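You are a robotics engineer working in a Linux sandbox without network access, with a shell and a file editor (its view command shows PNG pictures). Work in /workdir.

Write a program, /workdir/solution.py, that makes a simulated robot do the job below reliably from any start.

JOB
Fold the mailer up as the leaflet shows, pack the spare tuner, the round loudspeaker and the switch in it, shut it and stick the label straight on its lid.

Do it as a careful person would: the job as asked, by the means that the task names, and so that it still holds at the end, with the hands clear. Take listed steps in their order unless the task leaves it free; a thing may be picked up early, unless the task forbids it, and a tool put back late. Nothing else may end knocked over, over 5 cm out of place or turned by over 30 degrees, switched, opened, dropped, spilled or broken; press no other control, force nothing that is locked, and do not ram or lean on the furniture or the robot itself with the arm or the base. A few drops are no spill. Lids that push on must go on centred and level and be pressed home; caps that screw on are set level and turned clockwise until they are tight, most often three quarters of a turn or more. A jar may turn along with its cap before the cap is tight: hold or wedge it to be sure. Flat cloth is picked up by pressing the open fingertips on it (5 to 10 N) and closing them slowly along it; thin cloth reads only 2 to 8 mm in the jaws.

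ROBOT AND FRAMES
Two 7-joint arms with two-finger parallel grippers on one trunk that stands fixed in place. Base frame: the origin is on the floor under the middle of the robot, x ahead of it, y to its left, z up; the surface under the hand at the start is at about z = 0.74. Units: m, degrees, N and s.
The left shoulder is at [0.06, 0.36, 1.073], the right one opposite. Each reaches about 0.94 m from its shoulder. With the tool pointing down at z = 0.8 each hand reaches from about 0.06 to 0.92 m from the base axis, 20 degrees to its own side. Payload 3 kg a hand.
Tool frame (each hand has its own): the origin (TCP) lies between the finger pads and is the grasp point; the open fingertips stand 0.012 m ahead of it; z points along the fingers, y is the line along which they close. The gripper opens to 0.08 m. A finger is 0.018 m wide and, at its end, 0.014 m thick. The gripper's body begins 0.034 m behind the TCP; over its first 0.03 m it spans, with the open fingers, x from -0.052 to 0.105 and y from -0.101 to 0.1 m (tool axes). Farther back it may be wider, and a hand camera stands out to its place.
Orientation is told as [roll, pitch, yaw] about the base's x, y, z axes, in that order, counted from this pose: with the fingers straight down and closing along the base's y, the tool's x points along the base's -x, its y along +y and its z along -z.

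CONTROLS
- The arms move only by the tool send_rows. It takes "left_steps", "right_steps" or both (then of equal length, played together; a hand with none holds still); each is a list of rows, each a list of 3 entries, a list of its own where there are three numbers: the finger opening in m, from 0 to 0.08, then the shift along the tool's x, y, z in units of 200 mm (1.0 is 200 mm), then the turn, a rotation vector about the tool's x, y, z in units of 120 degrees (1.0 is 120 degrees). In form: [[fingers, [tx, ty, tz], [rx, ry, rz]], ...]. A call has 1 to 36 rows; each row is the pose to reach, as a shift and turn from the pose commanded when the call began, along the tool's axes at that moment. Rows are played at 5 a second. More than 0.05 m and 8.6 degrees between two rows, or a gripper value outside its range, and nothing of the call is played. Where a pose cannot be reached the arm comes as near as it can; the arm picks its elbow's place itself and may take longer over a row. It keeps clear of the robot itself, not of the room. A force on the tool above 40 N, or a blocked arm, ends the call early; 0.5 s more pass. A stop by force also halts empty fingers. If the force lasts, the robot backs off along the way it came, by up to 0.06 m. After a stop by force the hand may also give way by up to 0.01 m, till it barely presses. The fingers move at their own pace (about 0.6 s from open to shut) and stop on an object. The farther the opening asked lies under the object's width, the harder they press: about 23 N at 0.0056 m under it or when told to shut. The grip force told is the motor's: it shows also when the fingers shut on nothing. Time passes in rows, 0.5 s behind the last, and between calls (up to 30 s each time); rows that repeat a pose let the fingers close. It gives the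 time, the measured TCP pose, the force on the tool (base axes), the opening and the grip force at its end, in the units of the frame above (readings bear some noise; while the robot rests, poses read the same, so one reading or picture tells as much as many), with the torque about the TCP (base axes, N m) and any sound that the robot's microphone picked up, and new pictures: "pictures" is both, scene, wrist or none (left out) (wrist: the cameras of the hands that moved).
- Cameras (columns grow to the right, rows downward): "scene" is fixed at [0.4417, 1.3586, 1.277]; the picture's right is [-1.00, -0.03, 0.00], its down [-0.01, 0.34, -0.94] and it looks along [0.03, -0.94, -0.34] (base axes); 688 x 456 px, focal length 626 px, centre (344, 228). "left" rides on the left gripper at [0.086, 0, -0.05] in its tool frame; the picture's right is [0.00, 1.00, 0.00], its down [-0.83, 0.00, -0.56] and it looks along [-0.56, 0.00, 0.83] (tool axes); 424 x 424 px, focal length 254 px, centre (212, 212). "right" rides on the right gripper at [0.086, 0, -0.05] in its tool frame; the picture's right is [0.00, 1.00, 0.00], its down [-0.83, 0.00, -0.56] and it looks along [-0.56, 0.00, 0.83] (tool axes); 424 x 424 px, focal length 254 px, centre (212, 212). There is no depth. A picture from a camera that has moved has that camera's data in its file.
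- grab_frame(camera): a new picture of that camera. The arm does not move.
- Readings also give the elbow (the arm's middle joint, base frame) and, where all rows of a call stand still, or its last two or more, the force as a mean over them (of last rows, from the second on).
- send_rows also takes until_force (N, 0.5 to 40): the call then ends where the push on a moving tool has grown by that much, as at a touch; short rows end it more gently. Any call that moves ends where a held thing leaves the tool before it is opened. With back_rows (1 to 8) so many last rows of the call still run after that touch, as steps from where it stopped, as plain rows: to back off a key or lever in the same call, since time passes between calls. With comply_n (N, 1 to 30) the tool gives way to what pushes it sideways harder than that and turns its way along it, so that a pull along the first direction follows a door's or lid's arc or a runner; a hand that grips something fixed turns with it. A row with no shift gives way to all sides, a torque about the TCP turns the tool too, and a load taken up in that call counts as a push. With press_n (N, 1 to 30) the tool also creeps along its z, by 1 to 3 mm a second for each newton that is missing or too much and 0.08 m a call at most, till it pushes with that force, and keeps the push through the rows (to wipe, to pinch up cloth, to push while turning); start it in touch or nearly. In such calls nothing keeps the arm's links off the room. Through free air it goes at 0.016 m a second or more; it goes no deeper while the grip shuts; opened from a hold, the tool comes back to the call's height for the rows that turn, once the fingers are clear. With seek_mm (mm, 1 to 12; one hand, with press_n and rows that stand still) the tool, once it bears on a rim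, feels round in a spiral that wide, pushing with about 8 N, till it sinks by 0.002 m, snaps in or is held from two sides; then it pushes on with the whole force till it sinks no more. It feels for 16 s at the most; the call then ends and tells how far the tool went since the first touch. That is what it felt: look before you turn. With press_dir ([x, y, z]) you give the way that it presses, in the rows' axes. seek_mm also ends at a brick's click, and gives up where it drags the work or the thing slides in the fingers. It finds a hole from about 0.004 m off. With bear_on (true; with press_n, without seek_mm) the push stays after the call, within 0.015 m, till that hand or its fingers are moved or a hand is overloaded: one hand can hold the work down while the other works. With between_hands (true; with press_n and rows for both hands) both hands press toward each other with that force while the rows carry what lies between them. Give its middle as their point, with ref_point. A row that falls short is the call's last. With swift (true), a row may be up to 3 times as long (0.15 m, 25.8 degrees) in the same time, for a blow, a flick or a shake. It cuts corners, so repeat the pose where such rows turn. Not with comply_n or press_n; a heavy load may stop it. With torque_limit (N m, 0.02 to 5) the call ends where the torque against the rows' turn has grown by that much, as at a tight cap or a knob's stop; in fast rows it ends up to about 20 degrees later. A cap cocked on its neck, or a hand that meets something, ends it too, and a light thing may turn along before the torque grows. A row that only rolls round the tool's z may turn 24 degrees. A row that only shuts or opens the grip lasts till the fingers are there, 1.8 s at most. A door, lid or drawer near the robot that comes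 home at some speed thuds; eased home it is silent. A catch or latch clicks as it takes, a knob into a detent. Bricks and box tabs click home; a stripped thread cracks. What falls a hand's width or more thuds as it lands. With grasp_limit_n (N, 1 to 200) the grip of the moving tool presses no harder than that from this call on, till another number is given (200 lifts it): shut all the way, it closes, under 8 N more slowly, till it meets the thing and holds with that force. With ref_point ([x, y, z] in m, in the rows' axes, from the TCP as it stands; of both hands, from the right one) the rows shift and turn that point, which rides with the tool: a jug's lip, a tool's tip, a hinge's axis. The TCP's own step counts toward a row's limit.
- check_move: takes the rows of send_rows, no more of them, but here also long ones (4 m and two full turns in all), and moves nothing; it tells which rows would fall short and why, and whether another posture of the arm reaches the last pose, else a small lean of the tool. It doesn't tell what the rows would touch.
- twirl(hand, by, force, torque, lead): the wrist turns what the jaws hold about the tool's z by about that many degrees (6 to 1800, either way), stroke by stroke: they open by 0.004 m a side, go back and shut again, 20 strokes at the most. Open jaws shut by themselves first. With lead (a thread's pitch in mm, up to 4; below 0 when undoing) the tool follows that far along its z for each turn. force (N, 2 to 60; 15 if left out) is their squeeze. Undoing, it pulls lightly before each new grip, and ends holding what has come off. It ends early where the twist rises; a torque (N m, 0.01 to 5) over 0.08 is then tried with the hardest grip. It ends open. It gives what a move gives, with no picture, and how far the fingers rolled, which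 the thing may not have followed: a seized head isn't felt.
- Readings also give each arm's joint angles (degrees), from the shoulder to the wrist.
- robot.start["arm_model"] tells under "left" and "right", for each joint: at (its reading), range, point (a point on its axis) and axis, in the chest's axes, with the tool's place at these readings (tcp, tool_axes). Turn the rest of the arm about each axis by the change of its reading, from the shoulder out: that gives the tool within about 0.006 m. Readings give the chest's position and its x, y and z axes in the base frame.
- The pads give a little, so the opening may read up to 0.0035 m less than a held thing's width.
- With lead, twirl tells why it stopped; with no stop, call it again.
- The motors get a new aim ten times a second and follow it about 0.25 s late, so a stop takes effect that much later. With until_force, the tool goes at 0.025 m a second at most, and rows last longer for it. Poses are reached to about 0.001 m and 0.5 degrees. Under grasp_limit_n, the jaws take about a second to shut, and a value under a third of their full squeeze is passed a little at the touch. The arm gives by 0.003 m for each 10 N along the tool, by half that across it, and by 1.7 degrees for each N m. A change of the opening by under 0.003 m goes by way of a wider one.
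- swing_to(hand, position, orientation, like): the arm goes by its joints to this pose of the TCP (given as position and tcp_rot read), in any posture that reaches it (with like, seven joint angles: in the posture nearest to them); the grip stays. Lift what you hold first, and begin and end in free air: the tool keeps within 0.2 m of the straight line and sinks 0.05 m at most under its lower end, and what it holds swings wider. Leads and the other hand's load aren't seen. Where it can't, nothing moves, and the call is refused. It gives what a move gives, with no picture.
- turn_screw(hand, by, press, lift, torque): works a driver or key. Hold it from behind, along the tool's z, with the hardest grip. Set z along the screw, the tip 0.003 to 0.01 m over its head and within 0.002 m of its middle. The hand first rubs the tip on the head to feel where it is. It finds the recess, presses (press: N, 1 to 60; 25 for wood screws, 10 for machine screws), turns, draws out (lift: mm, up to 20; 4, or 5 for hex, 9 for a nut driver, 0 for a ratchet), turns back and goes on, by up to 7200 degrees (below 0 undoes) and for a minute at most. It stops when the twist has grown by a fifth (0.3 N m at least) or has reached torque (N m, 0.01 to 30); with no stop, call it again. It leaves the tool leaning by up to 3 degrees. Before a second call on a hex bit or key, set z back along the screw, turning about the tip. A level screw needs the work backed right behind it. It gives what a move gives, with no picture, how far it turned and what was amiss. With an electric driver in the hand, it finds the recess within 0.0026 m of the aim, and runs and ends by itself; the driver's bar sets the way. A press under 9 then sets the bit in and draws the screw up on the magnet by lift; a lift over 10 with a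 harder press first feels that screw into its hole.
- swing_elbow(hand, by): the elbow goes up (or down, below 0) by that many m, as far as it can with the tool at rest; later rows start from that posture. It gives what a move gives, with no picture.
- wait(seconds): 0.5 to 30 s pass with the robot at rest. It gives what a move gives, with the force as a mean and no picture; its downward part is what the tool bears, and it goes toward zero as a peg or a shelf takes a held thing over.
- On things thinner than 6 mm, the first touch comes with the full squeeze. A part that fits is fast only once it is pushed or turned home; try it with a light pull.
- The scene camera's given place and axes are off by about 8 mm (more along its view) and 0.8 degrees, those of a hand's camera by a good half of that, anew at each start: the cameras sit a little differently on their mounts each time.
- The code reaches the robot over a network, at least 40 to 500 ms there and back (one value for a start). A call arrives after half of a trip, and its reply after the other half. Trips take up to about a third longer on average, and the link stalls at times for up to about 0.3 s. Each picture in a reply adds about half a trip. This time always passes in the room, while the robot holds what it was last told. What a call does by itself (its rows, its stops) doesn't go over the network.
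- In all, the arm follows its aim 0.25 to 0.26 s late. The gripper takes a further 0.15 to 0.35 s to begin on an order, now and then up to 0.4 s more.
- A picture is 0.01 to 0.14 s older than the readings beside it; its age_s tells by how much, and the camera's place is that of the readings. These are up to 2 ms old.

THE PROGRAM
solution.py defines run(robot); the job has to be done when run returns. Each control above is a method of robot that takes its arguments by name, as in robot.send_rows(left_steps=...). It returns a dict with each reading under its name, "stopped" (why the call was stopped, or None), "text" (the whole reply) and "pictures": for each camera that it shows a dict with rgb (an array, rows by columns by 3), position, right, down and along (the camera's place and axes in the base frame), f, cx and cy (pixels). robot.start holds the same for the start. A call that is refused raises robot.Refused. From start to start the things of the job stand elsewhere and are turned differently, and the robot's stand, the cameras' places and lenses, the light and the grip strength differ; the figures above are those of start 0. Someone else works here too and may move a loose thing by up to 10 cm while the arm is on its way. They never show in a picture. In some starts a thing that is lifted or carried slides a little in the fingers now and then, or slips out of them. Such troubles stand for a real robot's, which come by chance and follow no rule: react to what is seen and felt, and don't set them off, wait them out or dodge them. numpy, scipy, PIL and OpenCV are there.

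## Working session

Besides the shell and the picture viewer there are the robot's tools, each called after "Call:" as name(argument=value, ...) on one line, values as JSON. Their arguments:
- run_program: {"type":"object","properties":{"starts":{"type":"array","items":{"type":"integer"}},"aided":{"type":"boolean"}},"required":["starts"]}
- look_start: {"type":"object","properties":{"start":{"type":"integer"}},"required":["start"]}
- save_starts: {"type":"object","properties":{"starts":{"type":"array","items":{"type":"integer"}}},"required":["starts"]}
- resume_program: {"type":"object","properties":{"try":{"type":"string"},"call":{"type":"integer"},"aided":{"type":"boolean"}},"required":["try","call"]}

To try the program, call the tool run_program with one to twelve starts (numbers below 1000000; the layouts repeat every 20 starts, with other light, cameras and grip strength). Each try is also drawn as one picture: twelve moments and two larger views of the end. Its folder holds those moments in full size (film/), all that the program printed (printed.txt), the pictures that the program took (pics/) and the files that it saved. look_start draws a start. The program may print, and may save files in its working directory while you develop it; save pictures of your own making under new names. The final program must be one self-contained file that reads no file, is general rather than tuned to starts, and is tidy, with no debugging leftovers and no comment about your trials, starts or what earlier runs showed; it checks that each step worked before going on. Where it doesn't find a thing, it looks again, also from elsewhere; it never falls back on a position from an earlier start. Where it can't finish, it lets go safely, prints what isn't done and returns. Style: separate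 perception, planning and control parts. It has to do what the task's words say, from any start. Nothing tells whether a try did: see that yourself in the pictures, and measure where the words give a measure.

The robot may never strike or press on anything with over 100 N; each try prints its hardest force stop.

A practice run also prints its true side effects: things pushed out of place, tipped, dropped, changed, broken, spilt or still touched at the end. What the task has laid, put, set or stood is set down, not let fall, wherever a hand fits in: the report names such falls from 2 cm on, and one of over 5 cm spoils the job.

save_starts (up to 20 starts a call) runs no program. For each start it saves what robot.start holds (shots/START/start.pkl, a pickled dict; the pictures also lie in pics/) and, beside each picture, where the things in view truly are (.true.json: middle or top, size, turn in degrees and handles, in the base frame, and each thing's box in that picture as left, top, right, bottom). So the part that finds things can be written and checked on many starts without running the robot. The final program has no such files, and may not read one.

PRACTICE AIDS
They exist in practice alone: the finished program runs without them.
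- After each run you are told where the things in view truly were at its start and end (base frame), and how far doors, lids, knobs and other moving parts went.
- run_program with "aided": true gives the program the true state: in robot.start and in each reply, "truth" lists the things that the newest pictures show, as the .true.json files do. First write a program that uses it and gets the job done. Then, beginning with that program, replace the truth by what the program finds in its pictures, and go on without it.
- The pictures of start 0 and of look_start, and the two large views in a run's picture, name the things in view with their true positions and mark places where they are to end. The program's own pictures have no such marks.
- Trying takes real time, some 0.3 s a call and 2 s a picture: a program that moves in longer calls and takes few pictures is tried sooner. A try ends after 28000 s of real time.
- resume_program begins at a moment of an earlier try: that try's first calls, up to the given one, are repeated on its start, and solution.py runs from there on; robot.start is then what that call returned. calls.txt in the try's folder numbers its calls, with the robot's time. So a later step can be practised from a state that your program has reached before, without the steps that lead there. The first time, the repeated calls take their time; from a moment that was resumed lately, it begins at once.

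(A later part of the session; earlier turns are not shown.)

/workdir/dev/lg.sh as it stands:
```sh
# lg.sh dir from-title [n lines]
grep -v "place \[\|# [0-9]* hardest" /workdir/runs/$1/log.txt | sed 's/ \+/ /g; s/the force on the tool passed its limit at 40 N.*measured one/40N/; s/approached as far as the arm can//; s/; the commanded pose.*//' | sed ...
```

```bash
cd /workdir && for s in 25 29; do grep "down l\|held l" runs/081_start$s/log.txt | sed 's/ \+/ /g' | cut -c1-120; done; ls runs/081_start29/pics | grep png | sed -n '28,50p' | tr '\n' ' '; ls runs/081_start25/pics | grep png | sed -n '30,52p' | tr '\n' ' '
```

```text
[326] held l:[-85.5 -13.5 69.7] F[-1.8 -5.1 21.6] g0.0 | d(-0.0,-0.1,0.1) z-0 bw=88 fw=90 lbe=90 lfe=90 liw=86 low=90 lw
[368] held l:[-294.5 192.5 28.7] F[-0.1 0.1 0.1] g33.1 | d(2.2,6.5,3.5) z-0 bw=88 lbe=89 lfe=90 liw=87 low=90 lwt=93
[370] down l:[5.5 4.6 29.6] F[0.9 -0.4 -0.1] g33.1 | d(2.2,6.5,3.4) z-0 bw=88 fw=90 lfe=90 liw=87 low=90 lwt=93 rbe=90 r
[401] held l:[-231.6 247.7 24.1] F[0.1 -0.1 0.2] g39.5 | d(2.2,6.5,3.5) z-0 bw=88 lbe=89 lfe=90 liw=87 low=90 lwt=93
[447] held l:[-321.5 -22.9 17.5] F[-0.1 0.1 0. ] g39.3 | d(-0.4,-0.8,0.3) z-0 bw=88 fw=90 lbe=89 lfe=90 liw=87 low=90 lw
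[450] down l:[-41.6 -16.2 45.1] F[-1.7 1.1 -0.6] g39.3 | d(-0.4,-0.8,0.3) z-0 bw=88 fw=90 lbe=89 lfe=90 liw=87 low=90 lw
[451] down l:[-41.4 -16.2 45.1] F[-0.3 0.6 1.2] g39.4 | d(-0.4,-0.8,0.3) z-0 bw=88 fw=90 lbe=89 lfe=90 liw=87 low=90 lwt
[452] down l:[-41.1 -16. 45. ] F[0.6 0.6 0. ] g39.3 | d(-0.4,-0.8,0.3) z-0 bw=88 fw=90 lbe=89 lfe=90 liw=87 low=90 lwt=9
[453] down l:[-41.5 -16.1 44.9] F[-0.1 0.8 -0.1] g39.3 | d(-0.4,-0.8,0.3) z-0 bw=88 fw=90 lbe=89 lfe=90 liw=87 low=90 lw
[477] held l:[-488.7 127.1 24.6] F[0.1 0. -0. ] g21.5 | d(-0.3,-1.0,0.0) z-0 lbe=89 low=90 rbe=89 rfe=90 riw=88 row=90 r
[479] down l:[47.2 -16.4 42.9] F[0.4 -0.1 0.6] g21.3 | d(-0.4,-1.0,0.3) z-0 bw=88 fw=90 lfe=90 liw=87 rbe=89 rfe=90 riw=
[480] down l:[47.1 -16.4 42.9] F[-0. -0.2 1.2] g21.3 | d(-0.4,-1.0,0.3) z-0 bw=88 fw=90 lfe=90 liw=87 rbe=89 rfe=90 riw=
[481] down l:[46.9 -16.6 42.9] F[0.3 -1.1 0.8] g21.3 | d(-0.4,-1.0,0.3) z-0 bw=88 fw=90 lfe=90 liw=87 rbe=89 rfe=90 riw=
[482] down l:[47. -16.7 42.9] F[0.9 0.4 0. ] g21.3 | d(-0.4,-1.0,0.3) z-0 bw=88 fw=90 lfe=90 liw=87 rbe=89 rfe=90 riw=88
[329] held l:[-85.2 -12.1 69.7] F[0.4 -6.2 22.7] g0.0 | d(0.2,1.2,-0.0) z0 bw=88 fw=90 lbe=90 lfe=90 liw=86 low=90 lwt=9
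[372] held l:[-393.7 -92.3 26.7] F[0.1 -0.1 -0.1] g33.1 | d(1.0,6.0,2.5) z-0 lbe=90 lfe=90 liw=86 low=90 lwt=93 rwt=93
[374] down l:[5.4 3.6 28.6] F[0.1 -0.3 -0.3] g33.1 | d(1.2,5.7,2.2) z-0 bw=88 fw=90 lfe=90 liw=86 low=90 rbe=89 rfe=90 r
[397] held l:[-469.6 -73.2 23. ] F[0. -0.2 0.1] g38.8 | d(-154.9,-13.9,6.7) z-0 bw=87 fw=90 lbe=90 lfe=90 liw=86 low=90 
[399] down l:[-34.8 -17.2 76.6] F[-0.5 -1. 2.1] g38.8 | d(-109.2,1.1,13.7) z0 bw=87 fw=90 lwt=93 rbe=89 rfe=90 riw=85 ro
[422] held l:[-320.7 -133.4 24.5] F[0. 0.1 0. ] g21.4 | d(-106.5,2.1,13.5) z-0 bw=87 fw=90 lbe=90 lfe=90 liw=87 low=90 l
[424] down l:[46.9 -15.7 37.9] F[0.2 -0.6 0.9] g21.4 | d(-105.7,1.9,13.3) z-0 bw=87 fw=90 lfe=90 rbe=89 rfe=90 riw=86 ro
[425] down l:[47.2 -15.5 37.9] F[0.1 0.7 0.4] g21.4 | d(-105.5,1.9,13.4) z-0 bw=87 fw=90 lfe=90 rbe=89 rfe=90 riw=86 row
[426] down l:[47.1 -15.5 37.7] F[0.9 -0. 0.9] g21.4 | d(-105.2,1.9,13.4) z-0 bw=87 fw=90 lfe=90 rbe=89 rfe=90 riw=86 row
[427] down l:[47.5 -16.4 37.7] F[-0.8 0.4 0.1] g21.4 | d(-104.7,1.8,13.3) z-0 bw=87 fw=90 lfe=90 rbe=89 rfe=90 riw=86 ro
365_left.png 403_left.png 407_left.png 415_left.png 427_left.png 430_left.png 434_left.png 441_left.png 453_left.png 456_left.png 460_left.png 467_left.png 481_left.png 484_left.png 487_left.png 491_left.png 495_left.png 499_left.png 502_left.png 505_left.png 509_left.png 513_left.png 516_left.png 404_left.png 411_left.png 423_left.png 428_left.png 432_left.png 436_left.png 439_left.png 446_left.png 457_left.png 460_left.png 463_left.png 467_left.png 471_left.png 474_left.png 493_left.png 509_left.png 513_left.png 517_left.png 524_left.png 539_left.png 565_left.png 568_left.png 593_left.png 
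```

```bash
cd /workdir && ls && wc -l src/*.py dev/*.py && ls runs | tail -8 && cat dev/t1.py && cat dev/build.py
```

```text
dev
old
pics
runs
shots
solution.py
src
start0
view
   125 src/ctl.py
   226 src/geom.py
   276 src/percep.py
   523 src/plan.py
   744 src/steps.py
    11 dev/build.py
    23 dev/cal.py
    23 dev/cal2.py
    56 dev/clear.py
   104 dev/dbg.py
    57 dev/dry.py
     7 dev/ed.py
     5 dev/fs.py
    19 dev/hinges.py
   116 dev/lib.py
    13 dev/looks.py
    24 dev/maps.py
     3 dev/matplotlib_free.py
     4 dev/mk.py
    14 dev/mont.py
    20 dev/pl.py
    22 dev/rect.py
    11 dev/rooms.py
    11 dev/summ.py
    14 dev/t1.py
    39 dev/t2.py
    12 dev/t3.py
    12 dev/x0.py
    23 dev/x1.py
    54 dev/x2.py
    36 dev/x3.py
    47 dev/x4.py
    35 dev/x5.py
    14 dev/x6.py
    20 dev/x7.py
    19 dev/x8.py
  2762 total
080_start11
080_start31
080_start51
080_start71
081_start25
081_start29
081_start30
081_start36
def run(robot):
    job = begin(robot); steps = job.steps(); names = [s[0] for s in steps]
    try:
        if not STATE:
            job.survey()
            if TRUTH: log('   survey', offset(job))
        for s in steps[names.index(STATE['name']) if STATE else 0:]:
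            mark(job, s[0])
            if UNTIL and UNTIL in s[0]: return
            job.attempt(*s)
        mark(job, 'end')
    except Trouble as e:
        log('GAVE UP', e)
    job.retreat()
import sys,json,glob
# build.py tail.py [until=title] [run:start:title ...]
tail=sys.argv[1]; sts=[]; until=None
for a in sys.argv[2:]:
    if a.startswith('until='): until=a[6:]; continue
    r,s,t=a.split(':'); d=glob.glob(f'/workdir/runs/{int(r):03d}_start{s}')+glob.glob(f'/workdir/runs/{int(r):03d}_start{s}_*'); d=d[0]
    st=[json.loads(l) for l in open(d+'/marks.txt') if t in json.loads(l)['name']][0]; sts.append(st)
    print('resume',d.replace('/workdir/',''),st['call'],st['name'])
parts=[open(f'/workdir/src/{n}.py').read() for n in('geom','percep','plan','ctl','steps')]
src=''.join(parts)+f'\nSTATES={sts!r}\nUNTIL={until!r}\n'+open('/workdir/dev/dbg.py').read()+open(tail).read()
compile(src,'s','exec'); open('/workdir/solution.py','w').write(src)
```

```bash
cd /workdir && cat src/steps.py
```

```text
class Worker:
    """Moves the hands in the mailer's frame, drags the mailer about and takes pictures."""

    def __init__(self, robot):
        self.arms = Arms(robot)
        self.models = {hand: ArmModel(robot.start, hand) for hand in HANDS}
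        self.mounts = {hand: np.zeros(len(MOUNT_SPREAD)) for hand in HANDS}
        self.room = Room(min(-460, 1000 * robot.start['right_elbow'][1] - 130))
        self.box, self.angles = Frame((450, 0, TABLE), -90), {}
        self.failed_at, self.tried = [], []

    def here(self, hand):
        return self.box.local(self.arms.aim[hand])

    def force(self, hand):
        return self.box.axes.T @ self.arms.force(hand)

    def go(self, paths, **options):
        """Move along paths given in the mailer's frame."""
        stopped = self.arms.move({hand: self.box.place(path) for hand, path in paths.items()}, **options)
        if stopped:
            raise Trouble(stopped)

    def shift(self, hand, x=0.0, y=0.0, z=0.0, grip=None, **options):
        self.go({hand: shifted(self.here(hand), x, y, z, grip)}, **options)

    def rise(self, hand):
        """Draw the hand straight up, as far as the arm can; set upright where it can't otherwise."""
        for lean in (1, 0):
            aim = self.arms.aim[hand]
            if aim[2] > TABLE + HIGH - 1 or not self.arms.move({hand: raised(aim, TABLE + HIGH) * (1, 1, 1, 1, lean, lean, 1)}):
                return
        if self.here(hand)[2] < 120:
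            raise Trouble(f'the {hand} hand is stuck')

    def withdraw(self):
        """Draw both hands up; the higher one goes first, and out of the other's way."""
        first, second = sorted(HANDS, key=lambda hand: -self.arms.aim[hand][2])
        if self.here(second)[2] < HIGH - 1:
            self.park(first)
            self.rise(second)

    def outline(self, hand):
        return self.models[hand].outline(self.arms.joints(hand))

    def postures(self, hand, poses):
        return self.models[hand].postures(poses, self.outline(OTHER[hand]), self.room)

    def sweeps_clear(self, hand, joints):
        """Whether the arm keeps clear of the room and the mailer while its joints go straight to these angles."""
        balls = self.models[hand].outline(np.linspace(self.arms.joints(hand), joints, 20))
        card = np.linalg.norm(balls[:, :, None] - self.box.to_base(card_points(self.angles)), axis=3).min(2)
        gaps = (np.minimum(self.room.clearance(balls), card) - BALLS).min(1)
        return gaps.min() > min(35, gaps[0] - 10, gaps[-1] - 10)

    def travel(self, hand, pose, joints, splits=3):
        """Swing to a pose of the base frame; where there is no clear way, by postures in between, at last in a line."""
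        if (splits < 2 or self.sweeps_clear(hand, joints)) and self.arms.swing(hand, pose, joints):
            return
        log('   split', hand, splits)
        if splits:
            self.travel(hand, *self.models[hand].halfway(self.arms.joints(hand), joints), splits - 1)
            self.travel(hand, pose, joints, splits - 1)
        elif self.arms.move({hand: np.r_[pose[:6], self.arms.aim[hand][6]]}):
            raise Trouble(f'the {hand} arm finds no way')

    def hover(self, hand, path, later=(), partner=None):
        """Go high above the path's start, in a posture that can follow it and leaves room for the partner's path."""
        self.rise(hand)
        poses = from_above(self.box.place([*path, *later]))
        ways = self.postures(hand, poses)
        if partner is not None:
            other, work = self.models[OTHER[hand]], from_above(partner)
            ways = [(strain + other.postures(work, self.models[hand].outline(joints[-1]), self.room)[0][0], joints)
                    for strain, joints in ways]
            ways.sort(key=lambda way: way[0])
        self.planned(hand, ways[0][1][0], ways[0][0])
        for strain, joints in ways:
            if strain < ways[0][0] + 25:
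                self.travel(hand, poses[0], joints[0])
                if self.arms.can_follow(hand, poses[1:len(path) + 1]):
                    return
        raise Trouble(f'the {hand} arm cannot follow its path from any posture')

    def enter(self, hand, path, later=(), partner=None):
        self.hover(hand, path, later, partner)
        self.go({hand: [shifted(path[0], z=25), path[0]]})

    def reach(self, options, partner=None):
        """Go above the first of these paths, each a hand and poses of the base frame, that its arm can follow."""
        for k, (hand, path) in enumerate(options):
            model = self.models[hand]
            self.park(OTHER[hand], model.outline(model.postures(from_above(path), None, self.room)[0][1][::3]))
            with suppress(Trouble):
                self.hover(hand, self.box.local(path), partner=partner)
                return k
        raise Trouble('no hand reaches it')

    def pair_up(self, ways):
        """In the easiest of these ways, one hand holds the blank down; tell the other hand and the start of its path."""
        costs = share_out(self.room, self.models, self.box, ways)
        for _ in range(5):
            self.tried.append(min(costs, key=lambda way: costs[way] + 3 * self.tried.count(way) * (1 + costs[way] / 5)))
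            holder, (hold, path) = self.tried[-1][0], ways[self.tried[-1][1]]
            try:
                self.park(OTHER[holder])
                self.enter(holder, [shifted(hold, z=6)], partner=self.box.place(path))
                self.enter(OTHER[holder], path)
            except Trouble:
                self.withdraw()
                continue
            self.press(holder, hold, 24)
            return OTHER[holder], path[0]
        raise Trouble('the hands are in each other\'s way')

    def park(self, hand, beside=None):
        """Draw the hand straight up, then away from the mailer, and from where the other arm is going to be."""
        self.rise(hand)
        away = self.arms.aim[hand][:2] - self.box.origin[:2]
        if beside is None and np.linalg.norm(away) > 335 and SIDE[hand] * away[1] < -150:
            return
        other, options = self.outline(OTHER[hand]), []
        other = other if beside is None else np.r_[other, beside]
        points = [self.box.origin + (350 * cos(angle), -SIDE[hand] * 350 * sin(angle), HIGH + 30) for angle in (105, 90, 120, 70)]
        for point in (*points, vec(300, -SIDE[hand] * 430, 1200), vec(550, -SIDE[hand] * 430, 1250)):
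            pose = np.r_[point, wrist_middle(hand, point) - 45 * SIDE[hand], 0, 0, 80]
            strain, joints = self.models[hand].postures([pose], other, self.room)[0]
            if beside is not None:
                strain += np.exp((70 - gap_between(self.models[hand].outline(joints), beside, True)[0]) / 25)
            options.append((strain, pose, joints[0]))
            if strain < 1:
                break
        self.travel(hand, *min(options, key=lambda option: option[0])[1:])

    def sight(self, hand, target, distance, posture):
        """Take a picture of a point from about this posture; from farther back where the arm would strain."""
        back = np.r_[SHOULDER[hand] - target[:2], 0]
        axis, options = np.cross((0, 0, 1), back) / np.linalg.norm(back), []
        for lean, swing in ((0, 0), (12, 0), (0, 30), (0, -30), (24, 0), (12, 30), (12, -30), (-12, 0), (24, 30), (24, -30)):
            pose = swung(view_pose(target, distance, posture + vec(swing, 0, 0)), target, axis, lean)
            strain, joints = self.postures(hand, [pose])[0]
            options.append((strain + 0.3 * len(options), pose, joints[0]))
            if strain < 1.5:
                break
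        self.rise(hand)
        self.travel(hand, *min(options, key=lambda option: option[0])[1:])
        return self.picture(hand)

    def picture(self, hand):
        if self.arms.aim[hand][6] < 80:
            self.shift(hand, grip=80, rest=2)
        self.arms.wait(0.5)
        return View(self.arms.look(hand), self.mounts[hand])

    def press(self, hand, pose, newtons=20.0):
        """Set the fingertips down from just above, and lower them till they bear with this force."""
        self.go({hand: shifted(pose, z=-newtons / 5)}, speed=7, rest=2)
        for _ in range(4):
            missing = newtons - self.force(hand)[2]
            if abs(missing) < 0.8 + newtons / 8:
                break
            self.shift(hand, z=-np.clip(0.35 * missing, -3, 4), speed=7, rest=2)
        self.report('pressed', hand)

    def take_wall(self, hand, hold, work, thickness=CARD):
        """Grip a wall, and drag the mailer to where there is room for the work that follows."""
        goal = best_place(self.room, self.models, self.box, self.angles, work, self.failed_at)
        load = np.r_[card_points(self.angles), hand_points([hold])]
        frames = self.room.drag_path(load, self.box, goal)
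        partner = goal.place(work[0][OTHER[hand]]) if OTHER[hand] in work[0] else None
        self.park(OTHER[hand])
        later = [*[frame.place(hold) for frame in frames], *goal.place(work[0].get(hand, [hold]))]
        self.grip_wall(hand, hold, thickness, self.box.local(later), partner)
        self.go({hand: self.box.local([frame.place(self.here(hand)) for frame in frames])}, speed=80, spin=20)
        self.box = goal
        self.check_grip(hand, thickness - 2, thickness + 3, 'the wall')
        self.report('dragged', hand)

    def grip_wall(self, hand, hold, thickness=CARD, then=(), partner=None):
        path = [shifted(hold, z=35), hold, *then]
        self.enter(hand, path, [raised(path[-1], HIGH - 60), path[-1]], partner)
        self.go({hand: hold}, speed=80)
        self.shift(hand, grip=0, rest=3)
        self.report('gripped', hand)
        self.check_grip(hand, thickness - 2, thickness + 3, 'the wall')

    def check_grip(self, hand, least, most, what):
        if not least < self.arms.opening(hand) < most:
            raise Trouble(f'the {hand} hand does not hold {what}')

    def let_go(self, hand):
        self.shift(hand, grip=40, rest=2)
        self.shift(hand, y=-8, z=60)

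    def retreat(self):
        """Let go of whatever the hands hold or bear on, and draw them up."""
        for hand in HANDS:
            aim = self.arms.aim[hand]
            if aim[6] == 0 and self.arms.opening(hand) > 16:
                self.arms.move({hand: np.r_[aim[:2], TABLE + 18, aim[3:]]}, until_force=4)
            if aim[2] < TABLE + HIGH - 1:
                self.arms.move({hand: shifted(self.arms.aim[hand], z=2, grip=max(aim[6], 56))}, rest=2, grasp_limit_n=200)
        with suppress(Trouble):
            self.withdraw()


class Job(Worker):
    """The steps of the job, each with the look that checks it."""

    def __init__(self, robot):
        super().__init__(robot)
        self.board = self.label = None

    def survey(self):
        """Find what is on the table, and set both cameras right by the flat blank."""
        wide = [self.sight('left', vec(500, 300, TABLE), 520, (180, -10, 0)),
                self.sight('right', vec(470, -400, TABLE), 500, (180, -10, 20))]
        self.room.wall_y = table_edge(wide, 1, span(-900, -380, 4), span(380, 700, 10))
        self.box, close = find_blank(wide).frame, []
        for hand in HANDS:
            self.park(OTHER[hand])
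            for distance, posture in ((420, (180, -18, 0)), (400, (180 + 90 * SIDE[hand], -8, 0)), (420, (0, -22, 0))):
                close.append(self.sight(hand, self.box.to_base((0, 40, 0)), distance, posture))
        self.box = fit(close, find_blank(close[::3]), calibrate=True, radii=(9, 6, 4, 3, 2, 2)).frame
        self.furnish(find_board(wide).frame, find_label(wide).frame, find_leaflet(wide).frame,
                     table_edge(wide + close, 0, span(190, 420, 4), span(-400, 500, 10)))

    def furnish(self, board, label, leaflet, edge):
        self.board, self.label, self.room.leaflet, self.room.edge_x = board, label, leaflet, max(edge, STAND_X)
        self.room.add('board', board, 75, 120, BOARD.thickness)
        self.room.add('parts', board, 38, 105, 28)
        self.room.add('feeder', label.moved(y=50.6), 60, 59, FEEDER.thickness)
        self.room.add('label', label, LABEL_X, LABEL_Y, FEEDER.thickness)

    def locate(self, hand, doubtful=()):
        """Measure where the mailer stands, and how the doubtful creases are bent."""
        for hand, distance in ((hand, 400), (OTHER[hand], 470), (hand, 540)):
            try:
                self.park(OTHER[hand])
                views = [self.sight(hand, self.box.to_base((0, 30, 20)), distance, posture)
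                         for posture in ((180, 5, 0), (180 + 90 * SIDE[hand], 5, 0))]
            except Trouble:
                continue
            mailer = find_mailer(views, Thing(MAILER, self.box, self.angles), doubtful)
            self.located(views, mailer)
            if agreement(views, mailer) > 0.55:
                self.box = mailer.frame
                self.angles.update({name: mailer.angles.get(name, 0.0) for name in (*doubtful, 'back wall')})
                return
        raise Trouble('the mailer is not to be made out')

    def feel_rim(self, hand, newtons, steps):
        """Step towards the lid till the fingers push with this force; tell whether they do."""
        for _ in range(steps):
            self.report('edge', hand)
            missing = newtons + self.force(hand)[1]
            if missing < 1.5:
                return True
            self.shift(hand, y=min(0.45 * missing, 3.5), speed=5, rest=2)
        return False

    def prise_front_wall(self):
        """Bring the fingertips, just over the table, against the wall's rim, and lift it by friction."""
        def poses(stages, y=0.0, z=0.0):
            return {hand: [shifted(prise_pose(*stage, start[0], start[3]), y=y, z=z) for stage in stages]}

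        hand, start = self.pair_up(prise_ways())
        lag = 0.0
        for _ in range(3):
            self.go(poses([(0, 60)], lag, 1.4), speed=10, rest=2)
            for _ in range(2):
                self.shift(hand, y=3.5, z=TABLE + TIP + 0.7 - self.arms.pose(hand)[2], speed=5, rest=2)
            if not self.feel_rim(hand, 17.5, 10):
                raise Trouble('the fingers find no hold on the front wall')
            rim = self.box.local(self.arms.pose(hand))[1] + FINGER_X
            radius, lag = rim + 54.5 - self.here(hand)[1] - FINGER_X, rim + 54.5 + BASE_Y
            self.go(poses([(angle, radius + angle / 15) for angle in span(3, 48, 4.5)], lag), speed=40)
            self.report('prised', hand)
            lifted = np.linalg.norm(self.force(hand)) > 3
            self.go(poses([(38, 53), (28, 57), (17, 62)], lag), speed=40)
            if lifted:
                break
        self.go({hand: shifted(self.here(hand), y=-4, z=40), OTHER[hand]: shifted(self.here(OTHER[hand]), z=50)}, speed=60)
        self.angles['front wall'] = 16

    def raise_front_wall(self):
        """Push the wall well over, and hold it there till its crease has set."""
        hand, start = self.pair_up(sweep_ways())
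< truncated lines 291-466 >
..., self.box.yaw), 130, 130, 300)
        try:
            self.take_wall(hand, hold, [{hand: [hold]}, {'left': [make_pose((0, 0, 30), (-90, 0, 0), 60)]}], SIDE_WALL)
        finally:
            del self.room.blocks['reach']
        self.leave_side_wall(hand)
        self.park('right')

    def pack(self, name):
        """Set the part on the mailer's floor, and see that it lies there."""
        self.park('right')
        part = self.find_part(name, 'left')
        if in_mailer(self.box, part.frame.origin):
            return
        if in_the_way(self.box, part.frame.origin):
            self.make_room(part.frame.origin)
        hand, carry = self.pick_up(name, part)
        self.go({hand: [*carry[1:-1], shifted(carry[-1], z=45)]})
        self.check_grip(hand, 16, 64, 'the ' + name)
        for _ in range(4):
            self.arms.move({hand: self.box.place(carry[-1])}, until_force=4, rest=1)
            self.report('down', hand)
            if self.here(hand)[2] < carry[-1][2] + 3 or self.force(hand)[2] > 2:
                break
        self.shift(hand, grip=self.arms.opening(hand) + 6, rest=3)
        self.shift(hand, z=90, speed=80)
        self.part_left(name)
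        self.rise(hand)
        if not lies_at(self.picture(hand), self.box, carry[-1][:3] * (1, 1, 0.7)):
            raise Trouble(f'the {name} is not seen in the mailer')

    def pick_up(self, name, part):
        """Grip the part in the way that suits the arms best; tell the hand, and the path on which to carry it."""
        grips = part_grips(self.room, self.models, name, part.frame, self.box)
        paths = [(hand, self.box.place(carry_path(hand, name, grip, part.frame, self.box))) for hand, grip in grips]
        chosen = self.reach(paths)
        hand, grip = grips[chosen]
        self.go({hand: self.box.local(shifted(paths[chosen][1][0], z=90, grip=80))})
        part = confirm([self.picture(hand)], part)
        if not part:
            raise Trouble(f'the {name} has moved')
        self.part_seen(name, part)
        path = carry_path(hand, name, grip, part.frame, self.box)
        self.go({hand: shifted(path[0], z=40)})
        self.go({hand: path[0]}, speed=25, rest=1, until_force=6)
        self.shift(hand, grip=0, rest=3)
        self.report('held', hand)
        self.check_grip(hand, 16, 64, 'the ' + name)
        return hand, shifted(path, grip=0)

    def fold_wing(self, side):
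        anchor = OTHER[side]
        self.room.blocks.pop('parts', None)
        hold = side_hold(anchor)
        path = on_side(side, [shifted(wing_pose(0, 14), x=20), wing_pose(0, 14), *[wing_pose(angle) for angle in span(0, 160, 8)]])
        self.take_wall(anchor, hold, [{anchor: [hold], side: path[::3]}], SIDE_WALL)
        self.shift(anchor, z=-2, speed=10)
        self.enter(side, path)
        self.go({side: path[1:]}, speed=70, rest=2)
        self.report('160', side + ' ' + anchor)
        self.arms.wait(8)
        self.go({side: on_side(side, [*[wing_pose(angle, 2) for angle in span(160, 80, 10)], wing_pose(80, 30)])}, speed=70)
        self.shift(side, x=30 * SIDE[side])
        self.leave_side_wall(anchor)
        self.angles[side + ' lid wing'] = 95

    def leave_side_wall(self, hand):
        self.shift(hand, grip=30, rest=2)
        self.shift(hand, y=-20, z=50)

    def crease_tuck(self):
        """Start the tuck flap's crease, at a place that has room for shutting and labelling too."""
        hold, path = side_hold('left'), [fork_pose(angle, 6) for angle in span(0, 80, 8)]
        work = [{'left': [hold], 'right': path[::3]}, {'left': [lid_pose(36, 8), lid_pose(90)]},
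                {'right': [tuck_pose(*stage) for stage in (TUCK_ALONE + TUCK_GUIDED)[::2]]}]
        layer, _, swing = label_grips(self.room, self.models, self.label, Frame((480, 0, TABLE), -90))[0]
        self.take_wall('left', hold, [*work, label_work(layer, swing)], SIDE_WALL)
        self.shift('left', z=-2, speed=10)
        self.enter('right', [shifted(path[0], z=55, grip=40), *path])
        self.go({'right': shifted(path[0], grip=40)}, speed=80)
        self.shift('right', grip=0, rest=3, speed=40)
        self.check_grip('right', 1, 6, 'the tuck flap')
        self.go({'right': path[0]}, rest=3)
        self.go({'right': path}, rest=4)
        self.report('80', 'left right')
        self.go({'right': path[:3:-1]})
        self.go({'right': fork_pose(36, 30)}, rest=2)
        self.shift('right', y=-35, z=48)
        self.leave_side_wall('left')
        self.angles['tuck flap'] = 31

    def shut(self):
        """One hand bends the tuck flap and steers it behind the front wall; the other brings the lid down."""
        self.park('left')
        self.enter('right', [tuck_pose(*TUCK_ALONE[0], 10), *[tuck_pose(*stage) for stage in TUCK_ALONE + TUCK_GUIDED]],
                   partner=self.box.place([lid_pose(68)]))
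        lags = np.linspace(16 if self.failed_at else 0, 0, len(TUCK_ALONE))
        self.shift('right', y=lags[0])
        self.go({'right': [shifted(tuck_pose(*stage), y=lag) for stage, lag in zip(TUCK_ALONE, lags)]}, speed=50, rest=3)
        self.report('alone', 'right', 'scene')
        if self.force('right')[2] < 1:
            raise Trouble('the fingers missed the tuck flap')
        self.enter('left', [lid_pose(36, 8)], later=[lid_pose(42)])
        for part in (TUCK_GUIDED[:3], TUCK_GUIDED[3:5], TUCK_GUIDED[5:]):
            self.go({'right': [tuck_pose(*stage) for stage in part], 'left': [lid_pose(lid) for lid, _ in part]}, speed=40, rest=2)
            self.report(part[-1], 'right left', 'scene')
        self.go({'right': shifted(self.here('right'), y=-12, z=6), 'left': lid_pose(72)}, speed=30, rest=2)
        self.go({'right': shifted(self.here('right'), y=-30, z=40), 'left': lid_pose(76)}, speed=60)
        for lid in (84, 90, 94):
            self.go({'left': lid_pose(lid)}, speed=20, rest=2)
            self.report(lid, 'left')
        self.arms.wait(10)
        self.shift('left', z=60, speed=30)
        self.angles.update({'back wall': 90, 'lid': 90, 'tuck flap': 90, 'left lid wing': 92, 'right lid wing': 92})

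    def find_label(self, hand):
        for distance, posture in ((260, (180, -10, 0)), (420, (180, -10, 0)), (420, (270, -10, 0))):
            views = [self.sight(hand, self.label.origin, distance, posture)]
            label = confirm(views, find_label(views))
            if label:
                return label.frame
        raise Trouble('the label is not to be seen')

    def stick_label(self):
        self.park('left')
        self.label = self.find_label('right')
        hand, slope, swing = self.rehearse(label_grips(self.room, self.models, self.label, self.box))
        path = self.box.local(label_path(slope, swing, self.label))
        self.go({hand: path[:2]})
        self.peel_label(hand, label_approach(slope, swing))
        self.go({hand: shifted(path[-2:], grip=0)}, speed=100)
        for lag in (0, -6, 6):
            with suppress(Trouble):
                self.lay_label(hand, *self.meet_on_lid(hand, swing, lag))
                if self.label_on_lid(OTHER[hand]):
                    return
            self.withdraw()
        raise Trouble('the label does not stay on the lid')

    def rehearse(self, grips):
        """A peeled label can't be put down: go through the motions first, and tell the grip with which they work."""
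        for hand, slope, swing in grips:
            with suppress(Trouble):
                self.meet_on_lid(hand, swing)
                if np.linalg.norm(self.force(hand)) < 4:
                    self.withdraw()
                    self.reach([(hand, label_path(slope, swing, self.label))])
                    return hand, slope, swing
            self.withdraw()
        raise Trouble('no hand reaches the label')

    def meet_on_lid(self, hand, swing, lag=0.0):
        """Trail the label onto the lid, and bring the other hand over it; tell the hands' poses for laying."""
        work = label_work(hand, swing)
        pose, hold = work[hand][0], shifted(work[OTHER[hand]][0], y=lag)
        self.reach([(hand, self.box.place([shifted(pose, y=20, z=45), pose]))], self.box.place([hold]))
        self.go({hand: shifted(pose, y=20, z=45)}, speed=100)
        self.go({hand: [shifted(pose, y=20, z=24), shifted(pose, y=9, z=7), pose]}, speed=15, rest=2)
        self.label_report('laid', hand, self.box.moved(*LABEL_PLACE.origin))
        self.enter(OTHER[hand], [shifted(hold, y=30, z=25), shifted(hold, z=6)])
        return pose, hold

    def peel_label(self, hand, path):
        """Pinch the label's jutting edge and draw it up; a label that creeps in the jaws for long is pinched anew."""
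        path = self.box.local(self.label.place(path))
        self.go({hand: path[:2]})
        self.go({hand: path[2:]}, speed=20, rest=2)
        for _ in range(5):
            for grip in (9, 4, 0):
                self.go({hand: shifted(path[-1], grip=grip)}, speed=10, rest=3)
            self.label_report('gripped', hand)
            if self.pull_free(hand, 4.5):
                self.shift(hand, z=50, until_force=6)
                self.label_report('up', hand)
                return
            self.shift(hand, z=-2, grip=9, rest=3)
        raise Trouble('the label does not come off its liner')

    def pull_free(self, hand, newtons):
        """Keep up a pull that is too light to tip the feeder; tell whether the label has come off."""
        bottom, felt = self.here(hand)[2], False
        for _ in range(32):
            force = self.force(hand)
            slack = np.linalg.norm(force) < 1.5
            if slack and self.here(hand)[2] > bottom + 8:
                if not felt:
                    raise Trouble('the fingers missed the label')
                return True
            felt = felt or force[2] < -2
            self.shift(hand, *0.25 * (force + (0, 0, newtons)), speed=10)
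            self.arms.wait(0.5 if slack else 4)
            self.label_report('pull', hand, None, False)
        return False

    def lay_label(self, hand, pose, hold):
        """The other hand presses the label's far part on, so that the pad comes off its glue."""
        presser = OTHER[hand]
        self.go({presser: shifted(hold, z=6)}, speed=40)
        self.press(presser, hold, 9)
        self.go({hand: shifted(pose, z=2, grip=6)}, speed=20, rest=3)
        self.go({hand: [shifted(pose, y=-back, z=2 + 0.7 * back, grip=6) for back in (1, 2, 4, 8, 16, 25)]}, speed=6, rest=2)
        self.label_report('off', hand, self.box.moved(*LABEL_PLACE.origin))
        self.shift(presser, z=30, speed=40)
        self.shift(hand, y=-20, z=30)
        self.park(presser)
        self.park(hand)

    def label_on_lid(self, hand):
        """Where the label lies on the lid, if it does."""
        self.park(OTHER[hand])
        place = self.box.moved(*LABEL_PLACE.origin)
        for distance, posture in ((300, (180, -10, 0)), (380, (180 + 90 * SIDE[hand], -10, 0))):
            views = [self.sight(hand, place.origin, distance, posture)]
            label = confirm(views, narrow(views, Thing(LABEL, place), 40, 30, 3))
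            if label:
                log('   label at', place.to_local(label.frame.origin), round(label.frame.yaw - place.yaw, 1))
                return label.frame
        return None

    def dab_label(self):
        """Press the label on all over, and measure how straight it lies."""
        hand = 'left' if self.box.origin[1] > 0 else 'right'
        label = self.label_on_lid(hand) or self.box.moved(*LABEL_PLACE.origin)
        spots = self.box.local(label.place([press_pose(x, y, (-90, 0, 0), 0, 0) for y in (21, 0, -21) for x in (0, -26, 26)]))
        self.enter(hand, shifted(spots, z=12))
        for spot in spots:
            self.go({hand: [raised(self.here(hand), spot[2] + 12), shifted(spot, z=12), shifted(spot, z=3)]}, speed=60)
            self.press(hand, spot, 11)
        self.shift(hand, z=40, speed=40)
        self.label_report('dabbed', hand, self.box.moved(*LABEL_PLACE.origin))
        label = self.label_on_lid(hand)
        if not label:
            raise Trouble('the label is not seen on the lid')
        if abs(skew := wrap(label.yaw - self.box.yaw)) > 4:
            print(f'not done: the label sticks {abs(skew):.0f} degrees askew')

    def attempt(self, title, action, goal, looker):
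        """Do a step and look at the result, till the creases named in the goal stand within their bounds."""
        self.failed_at, self.tried, look = [], [], goal is not None
        goal = goal or {}
        for _ in range(6):
            trouble = None
            try:
                action()
                self.withdraw()
            except (Trouble, self.arms.robot.Refused) as error:
                trouble = error
                log('TROUBLE', error, self.arms.joints('left'), self.arms.joints('right'))
                self.retreat()
            if look or trouble:
                self.locate(looker, goal)
            wrong = [name for name, (low, high) in goal.items() if not low < self.angles[name] < high]
            if not wrong and not trouble:
                return
            print(f'{title}: {trouble or "not as it should be: " + ", ".join(wrong)}')
            if goal and not wrong:
                return
            self.failed_at.append(self.box)
        raise Trouble('six attempts failed')

    def steps(self):
        """Per step: its title, its action, the bounds of the crease angles after it, and the hand that looks at them."""
        steps = [('start the front crease', self.prise_front_wall, {'front wall': (10, 110)}, 'left'),
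                 ('raise the front wall', self.raise_front_wall, {'front wall': (68, 110)}, 'left'),
                 ('raise the back wall', self.raise_back_wall, {'back wall': (66, 100)}, 'left')]
        for side in ('right', 'left'):
            goal = {f'{side} {wall} ear': (65, 135) for wall in ('front', 'back')}
            steps.append((f'fold the {side} ears', partial(self.fold_ears, side), goal, 'right'))
        for side in ('right', 'left'):
            steps.append((f'close the {side} side', partial(self.close_side, side), {side + ' outer wall': (78, 102)}, 'left'))
            steps.append((f'press the {side} side home', partial(self.seat_side, side), None, 'left'))
        steps.append(('press the right side down again', partial(self.seat_side, 'right'), None, 'left'))
        steps += [('pack the ' + name, partial(self.pack, name), None, 'left') for name in PARTS]
        steps += [(f'fold the {side} wing', partial(self.fold_wing, side), {side + ' lid wing': (70, 125)}, 'left')
                  for side in HANDS]
        return steps + [('crease the tuck flap', self.crease_tuck, {}, 'right'),
                        ('shut the lid', self.shut, {'lid': (72, 105)}, 'right'),
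                        ('stick the label on', self.stick_label, None, 'right'),
                        ('press the label down', self.dab_label, None, 'right')]
```

```bash
cd /workdir && sed -n 289,468p src/steps.py
```

```text
        """Push the wall well over, and hold it there till its crease has set."""
        hand, start = self.pair_up(sweep_ways())
        sweep = wall_sweep(start[0], start[3])
        self.go({hand: sweep[0]}, speed=20, rest=2)
        if self.angles['front wall'] < 30:
            self.feel_rim(hand, 5, 5)
        sweep = shifted(sweep, y=self.here(hand)[1] - sweep[0, 1])
        self.go({hand: sweep}, speed=60, rest=2)
        self.report('over', hand)
        self.arms.wait(30)
        self.go({hand: sweep[:6:-1]}, speed=60)
        self.go({hand: shifted(self.here(hand), y=-3, z=70), OTHER[hand]: shifted(self.here(OTHER[hand]), z=110)})
        self.angles['front wall'] = 82

    def raise_back_wall(self):
        """Lift the base to start the crease, then sweep wall, lid and tuck flap over by their far rim."""
        def carried(angle):
            return make_pose(arc_point((-72, BASE_Y), (0, -1), angle, 2 * BASE_Y, 0), (180, 0, angle / 4), 0, (0, 0, 40.5))

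        def push(angle, gap=0.0):
            return push_pose((10, BASE_Y), vec(0, 1), BACK_CHAIN, angle, (-90, -25, 0), 50, gap, 12)

        hinge_hold, flap_hold = press_pose(68, 76, (83, 14, 15), 0), press_pose(-192, 0, (180, 5, 0), 50)
        tilt, sweep = [carried(angle) for angle in span(0, 45, 5)], [push(angle) for angle in span(12, 146, 5)]
        if self.angles.get('back wall', 0) < 12:
            self.take_wall('left', front_hold('left', 72, 0), [{'left': tilt[::3], 'right': [hinge_hold]},
                                                               {'left': [flap_hold], 'right': [push(12, 25), *sweep[::3]]}])
            self.enter('right', [shifted(hinge_hold, z=6)])
            self.press('right', hinge_hold)
            self.go({'left': tilt}, speed=60, rest=2)
            self.report('base up', 'left')
            self.arms.wait(10)
            self.go({'left': tilt[:4:-1]}, speed=60, rest=2)
            self.shift('right', z=70)
            self.go({'left': tilt[4::-1]}, speed=60, rest=2)
            self.angles['back wall'] = 19
            self.shift('left', grip=80, rest=4)
            self.shift('left', y=6, z=60)
            self.report('let go', 'left', 'scene')
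        self.park('right')
        self.enter('left', [shifted(flap_hold, z=40), shifted(flap_hold, z=6)], partner=self.box.place(sweep[::3]))
        self.go({'left': shifted(flap_hold, z=6)}, speed=25)
        self.press('left', flap_hold)
        self.enter('right', [push(12, 25), *sweep[::3]])
        self.go({'right': sweep[:5]}, speed=30, rest=2)
        self.report('30', 'right')
        self.go({'right': sweep[5:]}, speed=100, rest=2)
        self.report('146', 'right')
        self.arms.wait(30)
        self.go({'right': sweep[:11:-1]}, speed=100, rest=2)
        self.shift('right', y=15, z=20)
        self.angles['back wall'] = 74

    def fold_ears(self, side):
        anchor = OTHER[side]
        hold, paths = front_hold(anchor, 72, 15), {}
        for wall, gap, aside in (('front', 10, 0), ('back', 16, 35)):
            start = ear_pose(wall, 0, gap)
            paths[wall] = on_side(side, [shifted(start, x=aside, z=45), shifted(start, x=aside), start,
                                         *[ear_pose(wall, angle) for angle in span(0, 160, 8)]])
        self.take_wall(anchor, hold, [{anchor: [hold], side: path[1::3]} for path in paths.values()])
        self.shift(anchor, z=-2, speed=10)
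        for wall, path in paths.items():
            self.enter(side, path)
            self.go({side: path[1:]}, speed=70, rest=2)
            self.report(wall + ' 160', side + ' ' + anchor)
            self.arms.wait(8)
            back = [ear_pose(wall, angle, 2) for angle in span(160, 75, 10)]
            self.go({side: on_side(side, [*back, ear_pose(wall, 75, 25)])}, speed=70)
            self.angles[f'{side} {wall} ear'] = 95
        self.let_go(anchor)

    def close_side(self, side):
        """Tilt the box to start the crease, raise the outer wall, roll the inner one over the ears and lock it."""
        anchor = OTHER[side]
        hold, anchor_hold = front_hold(side, 62, -14), front_hold(anchor, 72 if side == 'right' else 66, 24)
        tilt = on_side(side, [shifted(rolled(front_hold('right', 62, -14), angle), z=1, grip=0) for angle in span(0, 52, 6)])
        rise = on_side(side, [flap_pose(18, 12), *[flap_pose(angle) for angle in span(18, 90, 8)]])
        reach = [*rise[::2], on_side(side, roll_pose(120, 50))]
        upright = [back_wall_pose(68, 25), *[back_wall_pose(angle) for angle in span(68, 90, 5)]]
        work = [{side: tilt[::3]}, {anchor: [anchor_hold], side: reach},
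                {side: [reach[-1], on_side(side, pinch_pose(24))], anchor: upright[::3]}]
        self.take_wall(side, hold, work if side == 'right' else work[:2])
        if self.angles.get(side + ' outer wall', 0) < 16:
            self.go({side: tilt}, speed=60, spin=20, rest=2)
            self.report('tilted', side)
            self.arms.wait(10)
            self.go({side: [*tilt[::-1], shifted(hold, grip=0)]}, speed=60, spin=20, rest=2)
            self.angles[side + ' outer wall'] = 24
        self.let_go(side)
        self.park(side)
        self.grip_wall(anchor, anchor_hold, partner=self.box.place(reach))
        self.shift(anchor, z=-3, speed=10)
        self.enter(side, reach, later=[on_side(side, pinch_pose(24))])
        self.go({side: rise[1:]}, speed=60, rest=2)
        self.report('90', side + ' ' + anchor, 'scene')
        self.roll(side, [(10, 12), (25, 30), (40, 45), (55, 60), (70, 70), (85, 70)])
        self.arms.wait(6)
        self.roll(side, [(95, 70), (105, 66), (112, 50), (125, 44), (132, 40)])
        if side == 'right':
            self.arms.wait(4)
            self.roll(side, [(125, 44), (113, 49)])
        self.let_go(anchor)
        if side == 'right':
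            self.enter(anchor, upright)
            self.go({anchor: upright[1:]}, speed=40, rest=2)
        else:
            self.park(anchor)
        self.lock(side)
        if side == 'right':
            self.shift(anchor, y=40, z=20)
        self.angles.update({side + ' outer wall': 90, side + ' wall top': 90, side + ' inner wall': 90, 'back wall': 86,
                            'front wall': 88, side + ' front ear': 90, side + ' back ear': 90})

    def roll(self, side, stages, pitch=0.0):
        self.go({side: on_side(side, [roll_pose(*stage, pitch) for stage in stages])}, speed=40, rest=2)
        self.report(stages[-1], side + ' ' + OTHER[side])

    def lock(self, side):
        """Pinch the rolled wall flat, and slide down on it till its tabs click into the floor."""
        def pinch(z, **options):
            self.go({side: on_side(side, pinch_pose(z))}, speed=12, rest=4, **options)
            self.report(('pinch', z, self.arms.clicks), side)

        self.roll(side, [(135, 40), (143, 34)], 4)
        for grips in ((31, 28), (24, 20), (16, 12)):
            path = [make_pose((BASE_X + 2, -2, 41), (-90, 4, 12), grip, (0, -grip / 2, -7)) for grip in grips]
            self.go({side: on_side(side, path)}, speed=8, spin=15, rest=3)
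            self.report(grips, side)
        pinch(32, grasp_limit_n=16)
        pinch(29, grasp_limit_n=5)
        depth = 24.0
        for _ in range(9):
            pinch(depth)
            if self.arms.clicks >= 2:
                break
            depth -= np.clip(0.35 * (34 - self.force(side)[2]), -1, 3)
        locked = self.arms.clicks > 0
        self.shift(side, z=4, speed=12)
        self.shift(side, grip=24 if locked else 70, rest=3, grasp_limit_n=200)
        self.shift(side, z=60)

    def seat_side(self, side):
        """Press on top of the side wall till both of its tabs have clicked home."""
        spots = [on_side(side, press_pose(BASE_X - 6, y, (-90, 0, 0), 0, WALL + CARD + 1)) for y in (-14, 12, -32)]
        self.park(OTHER[side])
        self.enter(side, shifted(np.array(spots), z=6))
        for spot, newtons in zip(spots, (24, 30, 30)):
            self.go({side: [raised(self.here(side), spot[2] + 6), shifted(spot, z=6)]}, speed=60)
            self.press(side, spot, newtons)
            self.arms.wait(10)
            self.report('held', side)
            if self.arms.clicks >= 2:
                break
        self.shift(side, z=40)
        log('   clicks', self.arms.clicks)
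        self.arms.clicks = 0

    def level(self, point):
        """How high the ground is at this place: on the board, in the mailer or on the table."""
        on_board = (np.abs(self.board.to_local(point)[:2]) < (75, 120)).all()
        return TABLE + BOARD.thickness * on_board + CARD * in_mailer(self.box, point)

    def find_part(self, name, hand):
        """Look for a part on its board; failing that, on the way to the mailer, in it and round it."""
        for share, distance, reach in ((0, 340, 190), (0.55, 420, 190), (1, 340, 80), (1, 460, 240)):
            middle = self.board.origin + share * (self.box.origin - self.board.origin)
            postures = ((180, -10, 0), (90, -10, 0)) if share < 1 else ((180, 10, 0), (90, 15, 0))
            part = find_part([self.sight(hand, middle, distance, posture) for posture in postures], name, middle, reach, self.level)
            if part:
                return part
        raise Trouble(f'the {name} is not to be seen')

    def make_room(self, point):
        """Drag the mailer away from a point that a hand has to reach down to."""
        hand = 'right' if self.box.to_local(point)[0] < 0 else 'left'
        hold = side_hold(hand)
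        self.room.add('reach', Frame(point, self.box.yaw), 130, 130, 300)
        try:
            self.take_wall(hand, hold, [{hand: [hold]}, {'left': [make_pose((0, 0, 30), (-90, 0, 0), 60)]}], SIDE_WALL)
```

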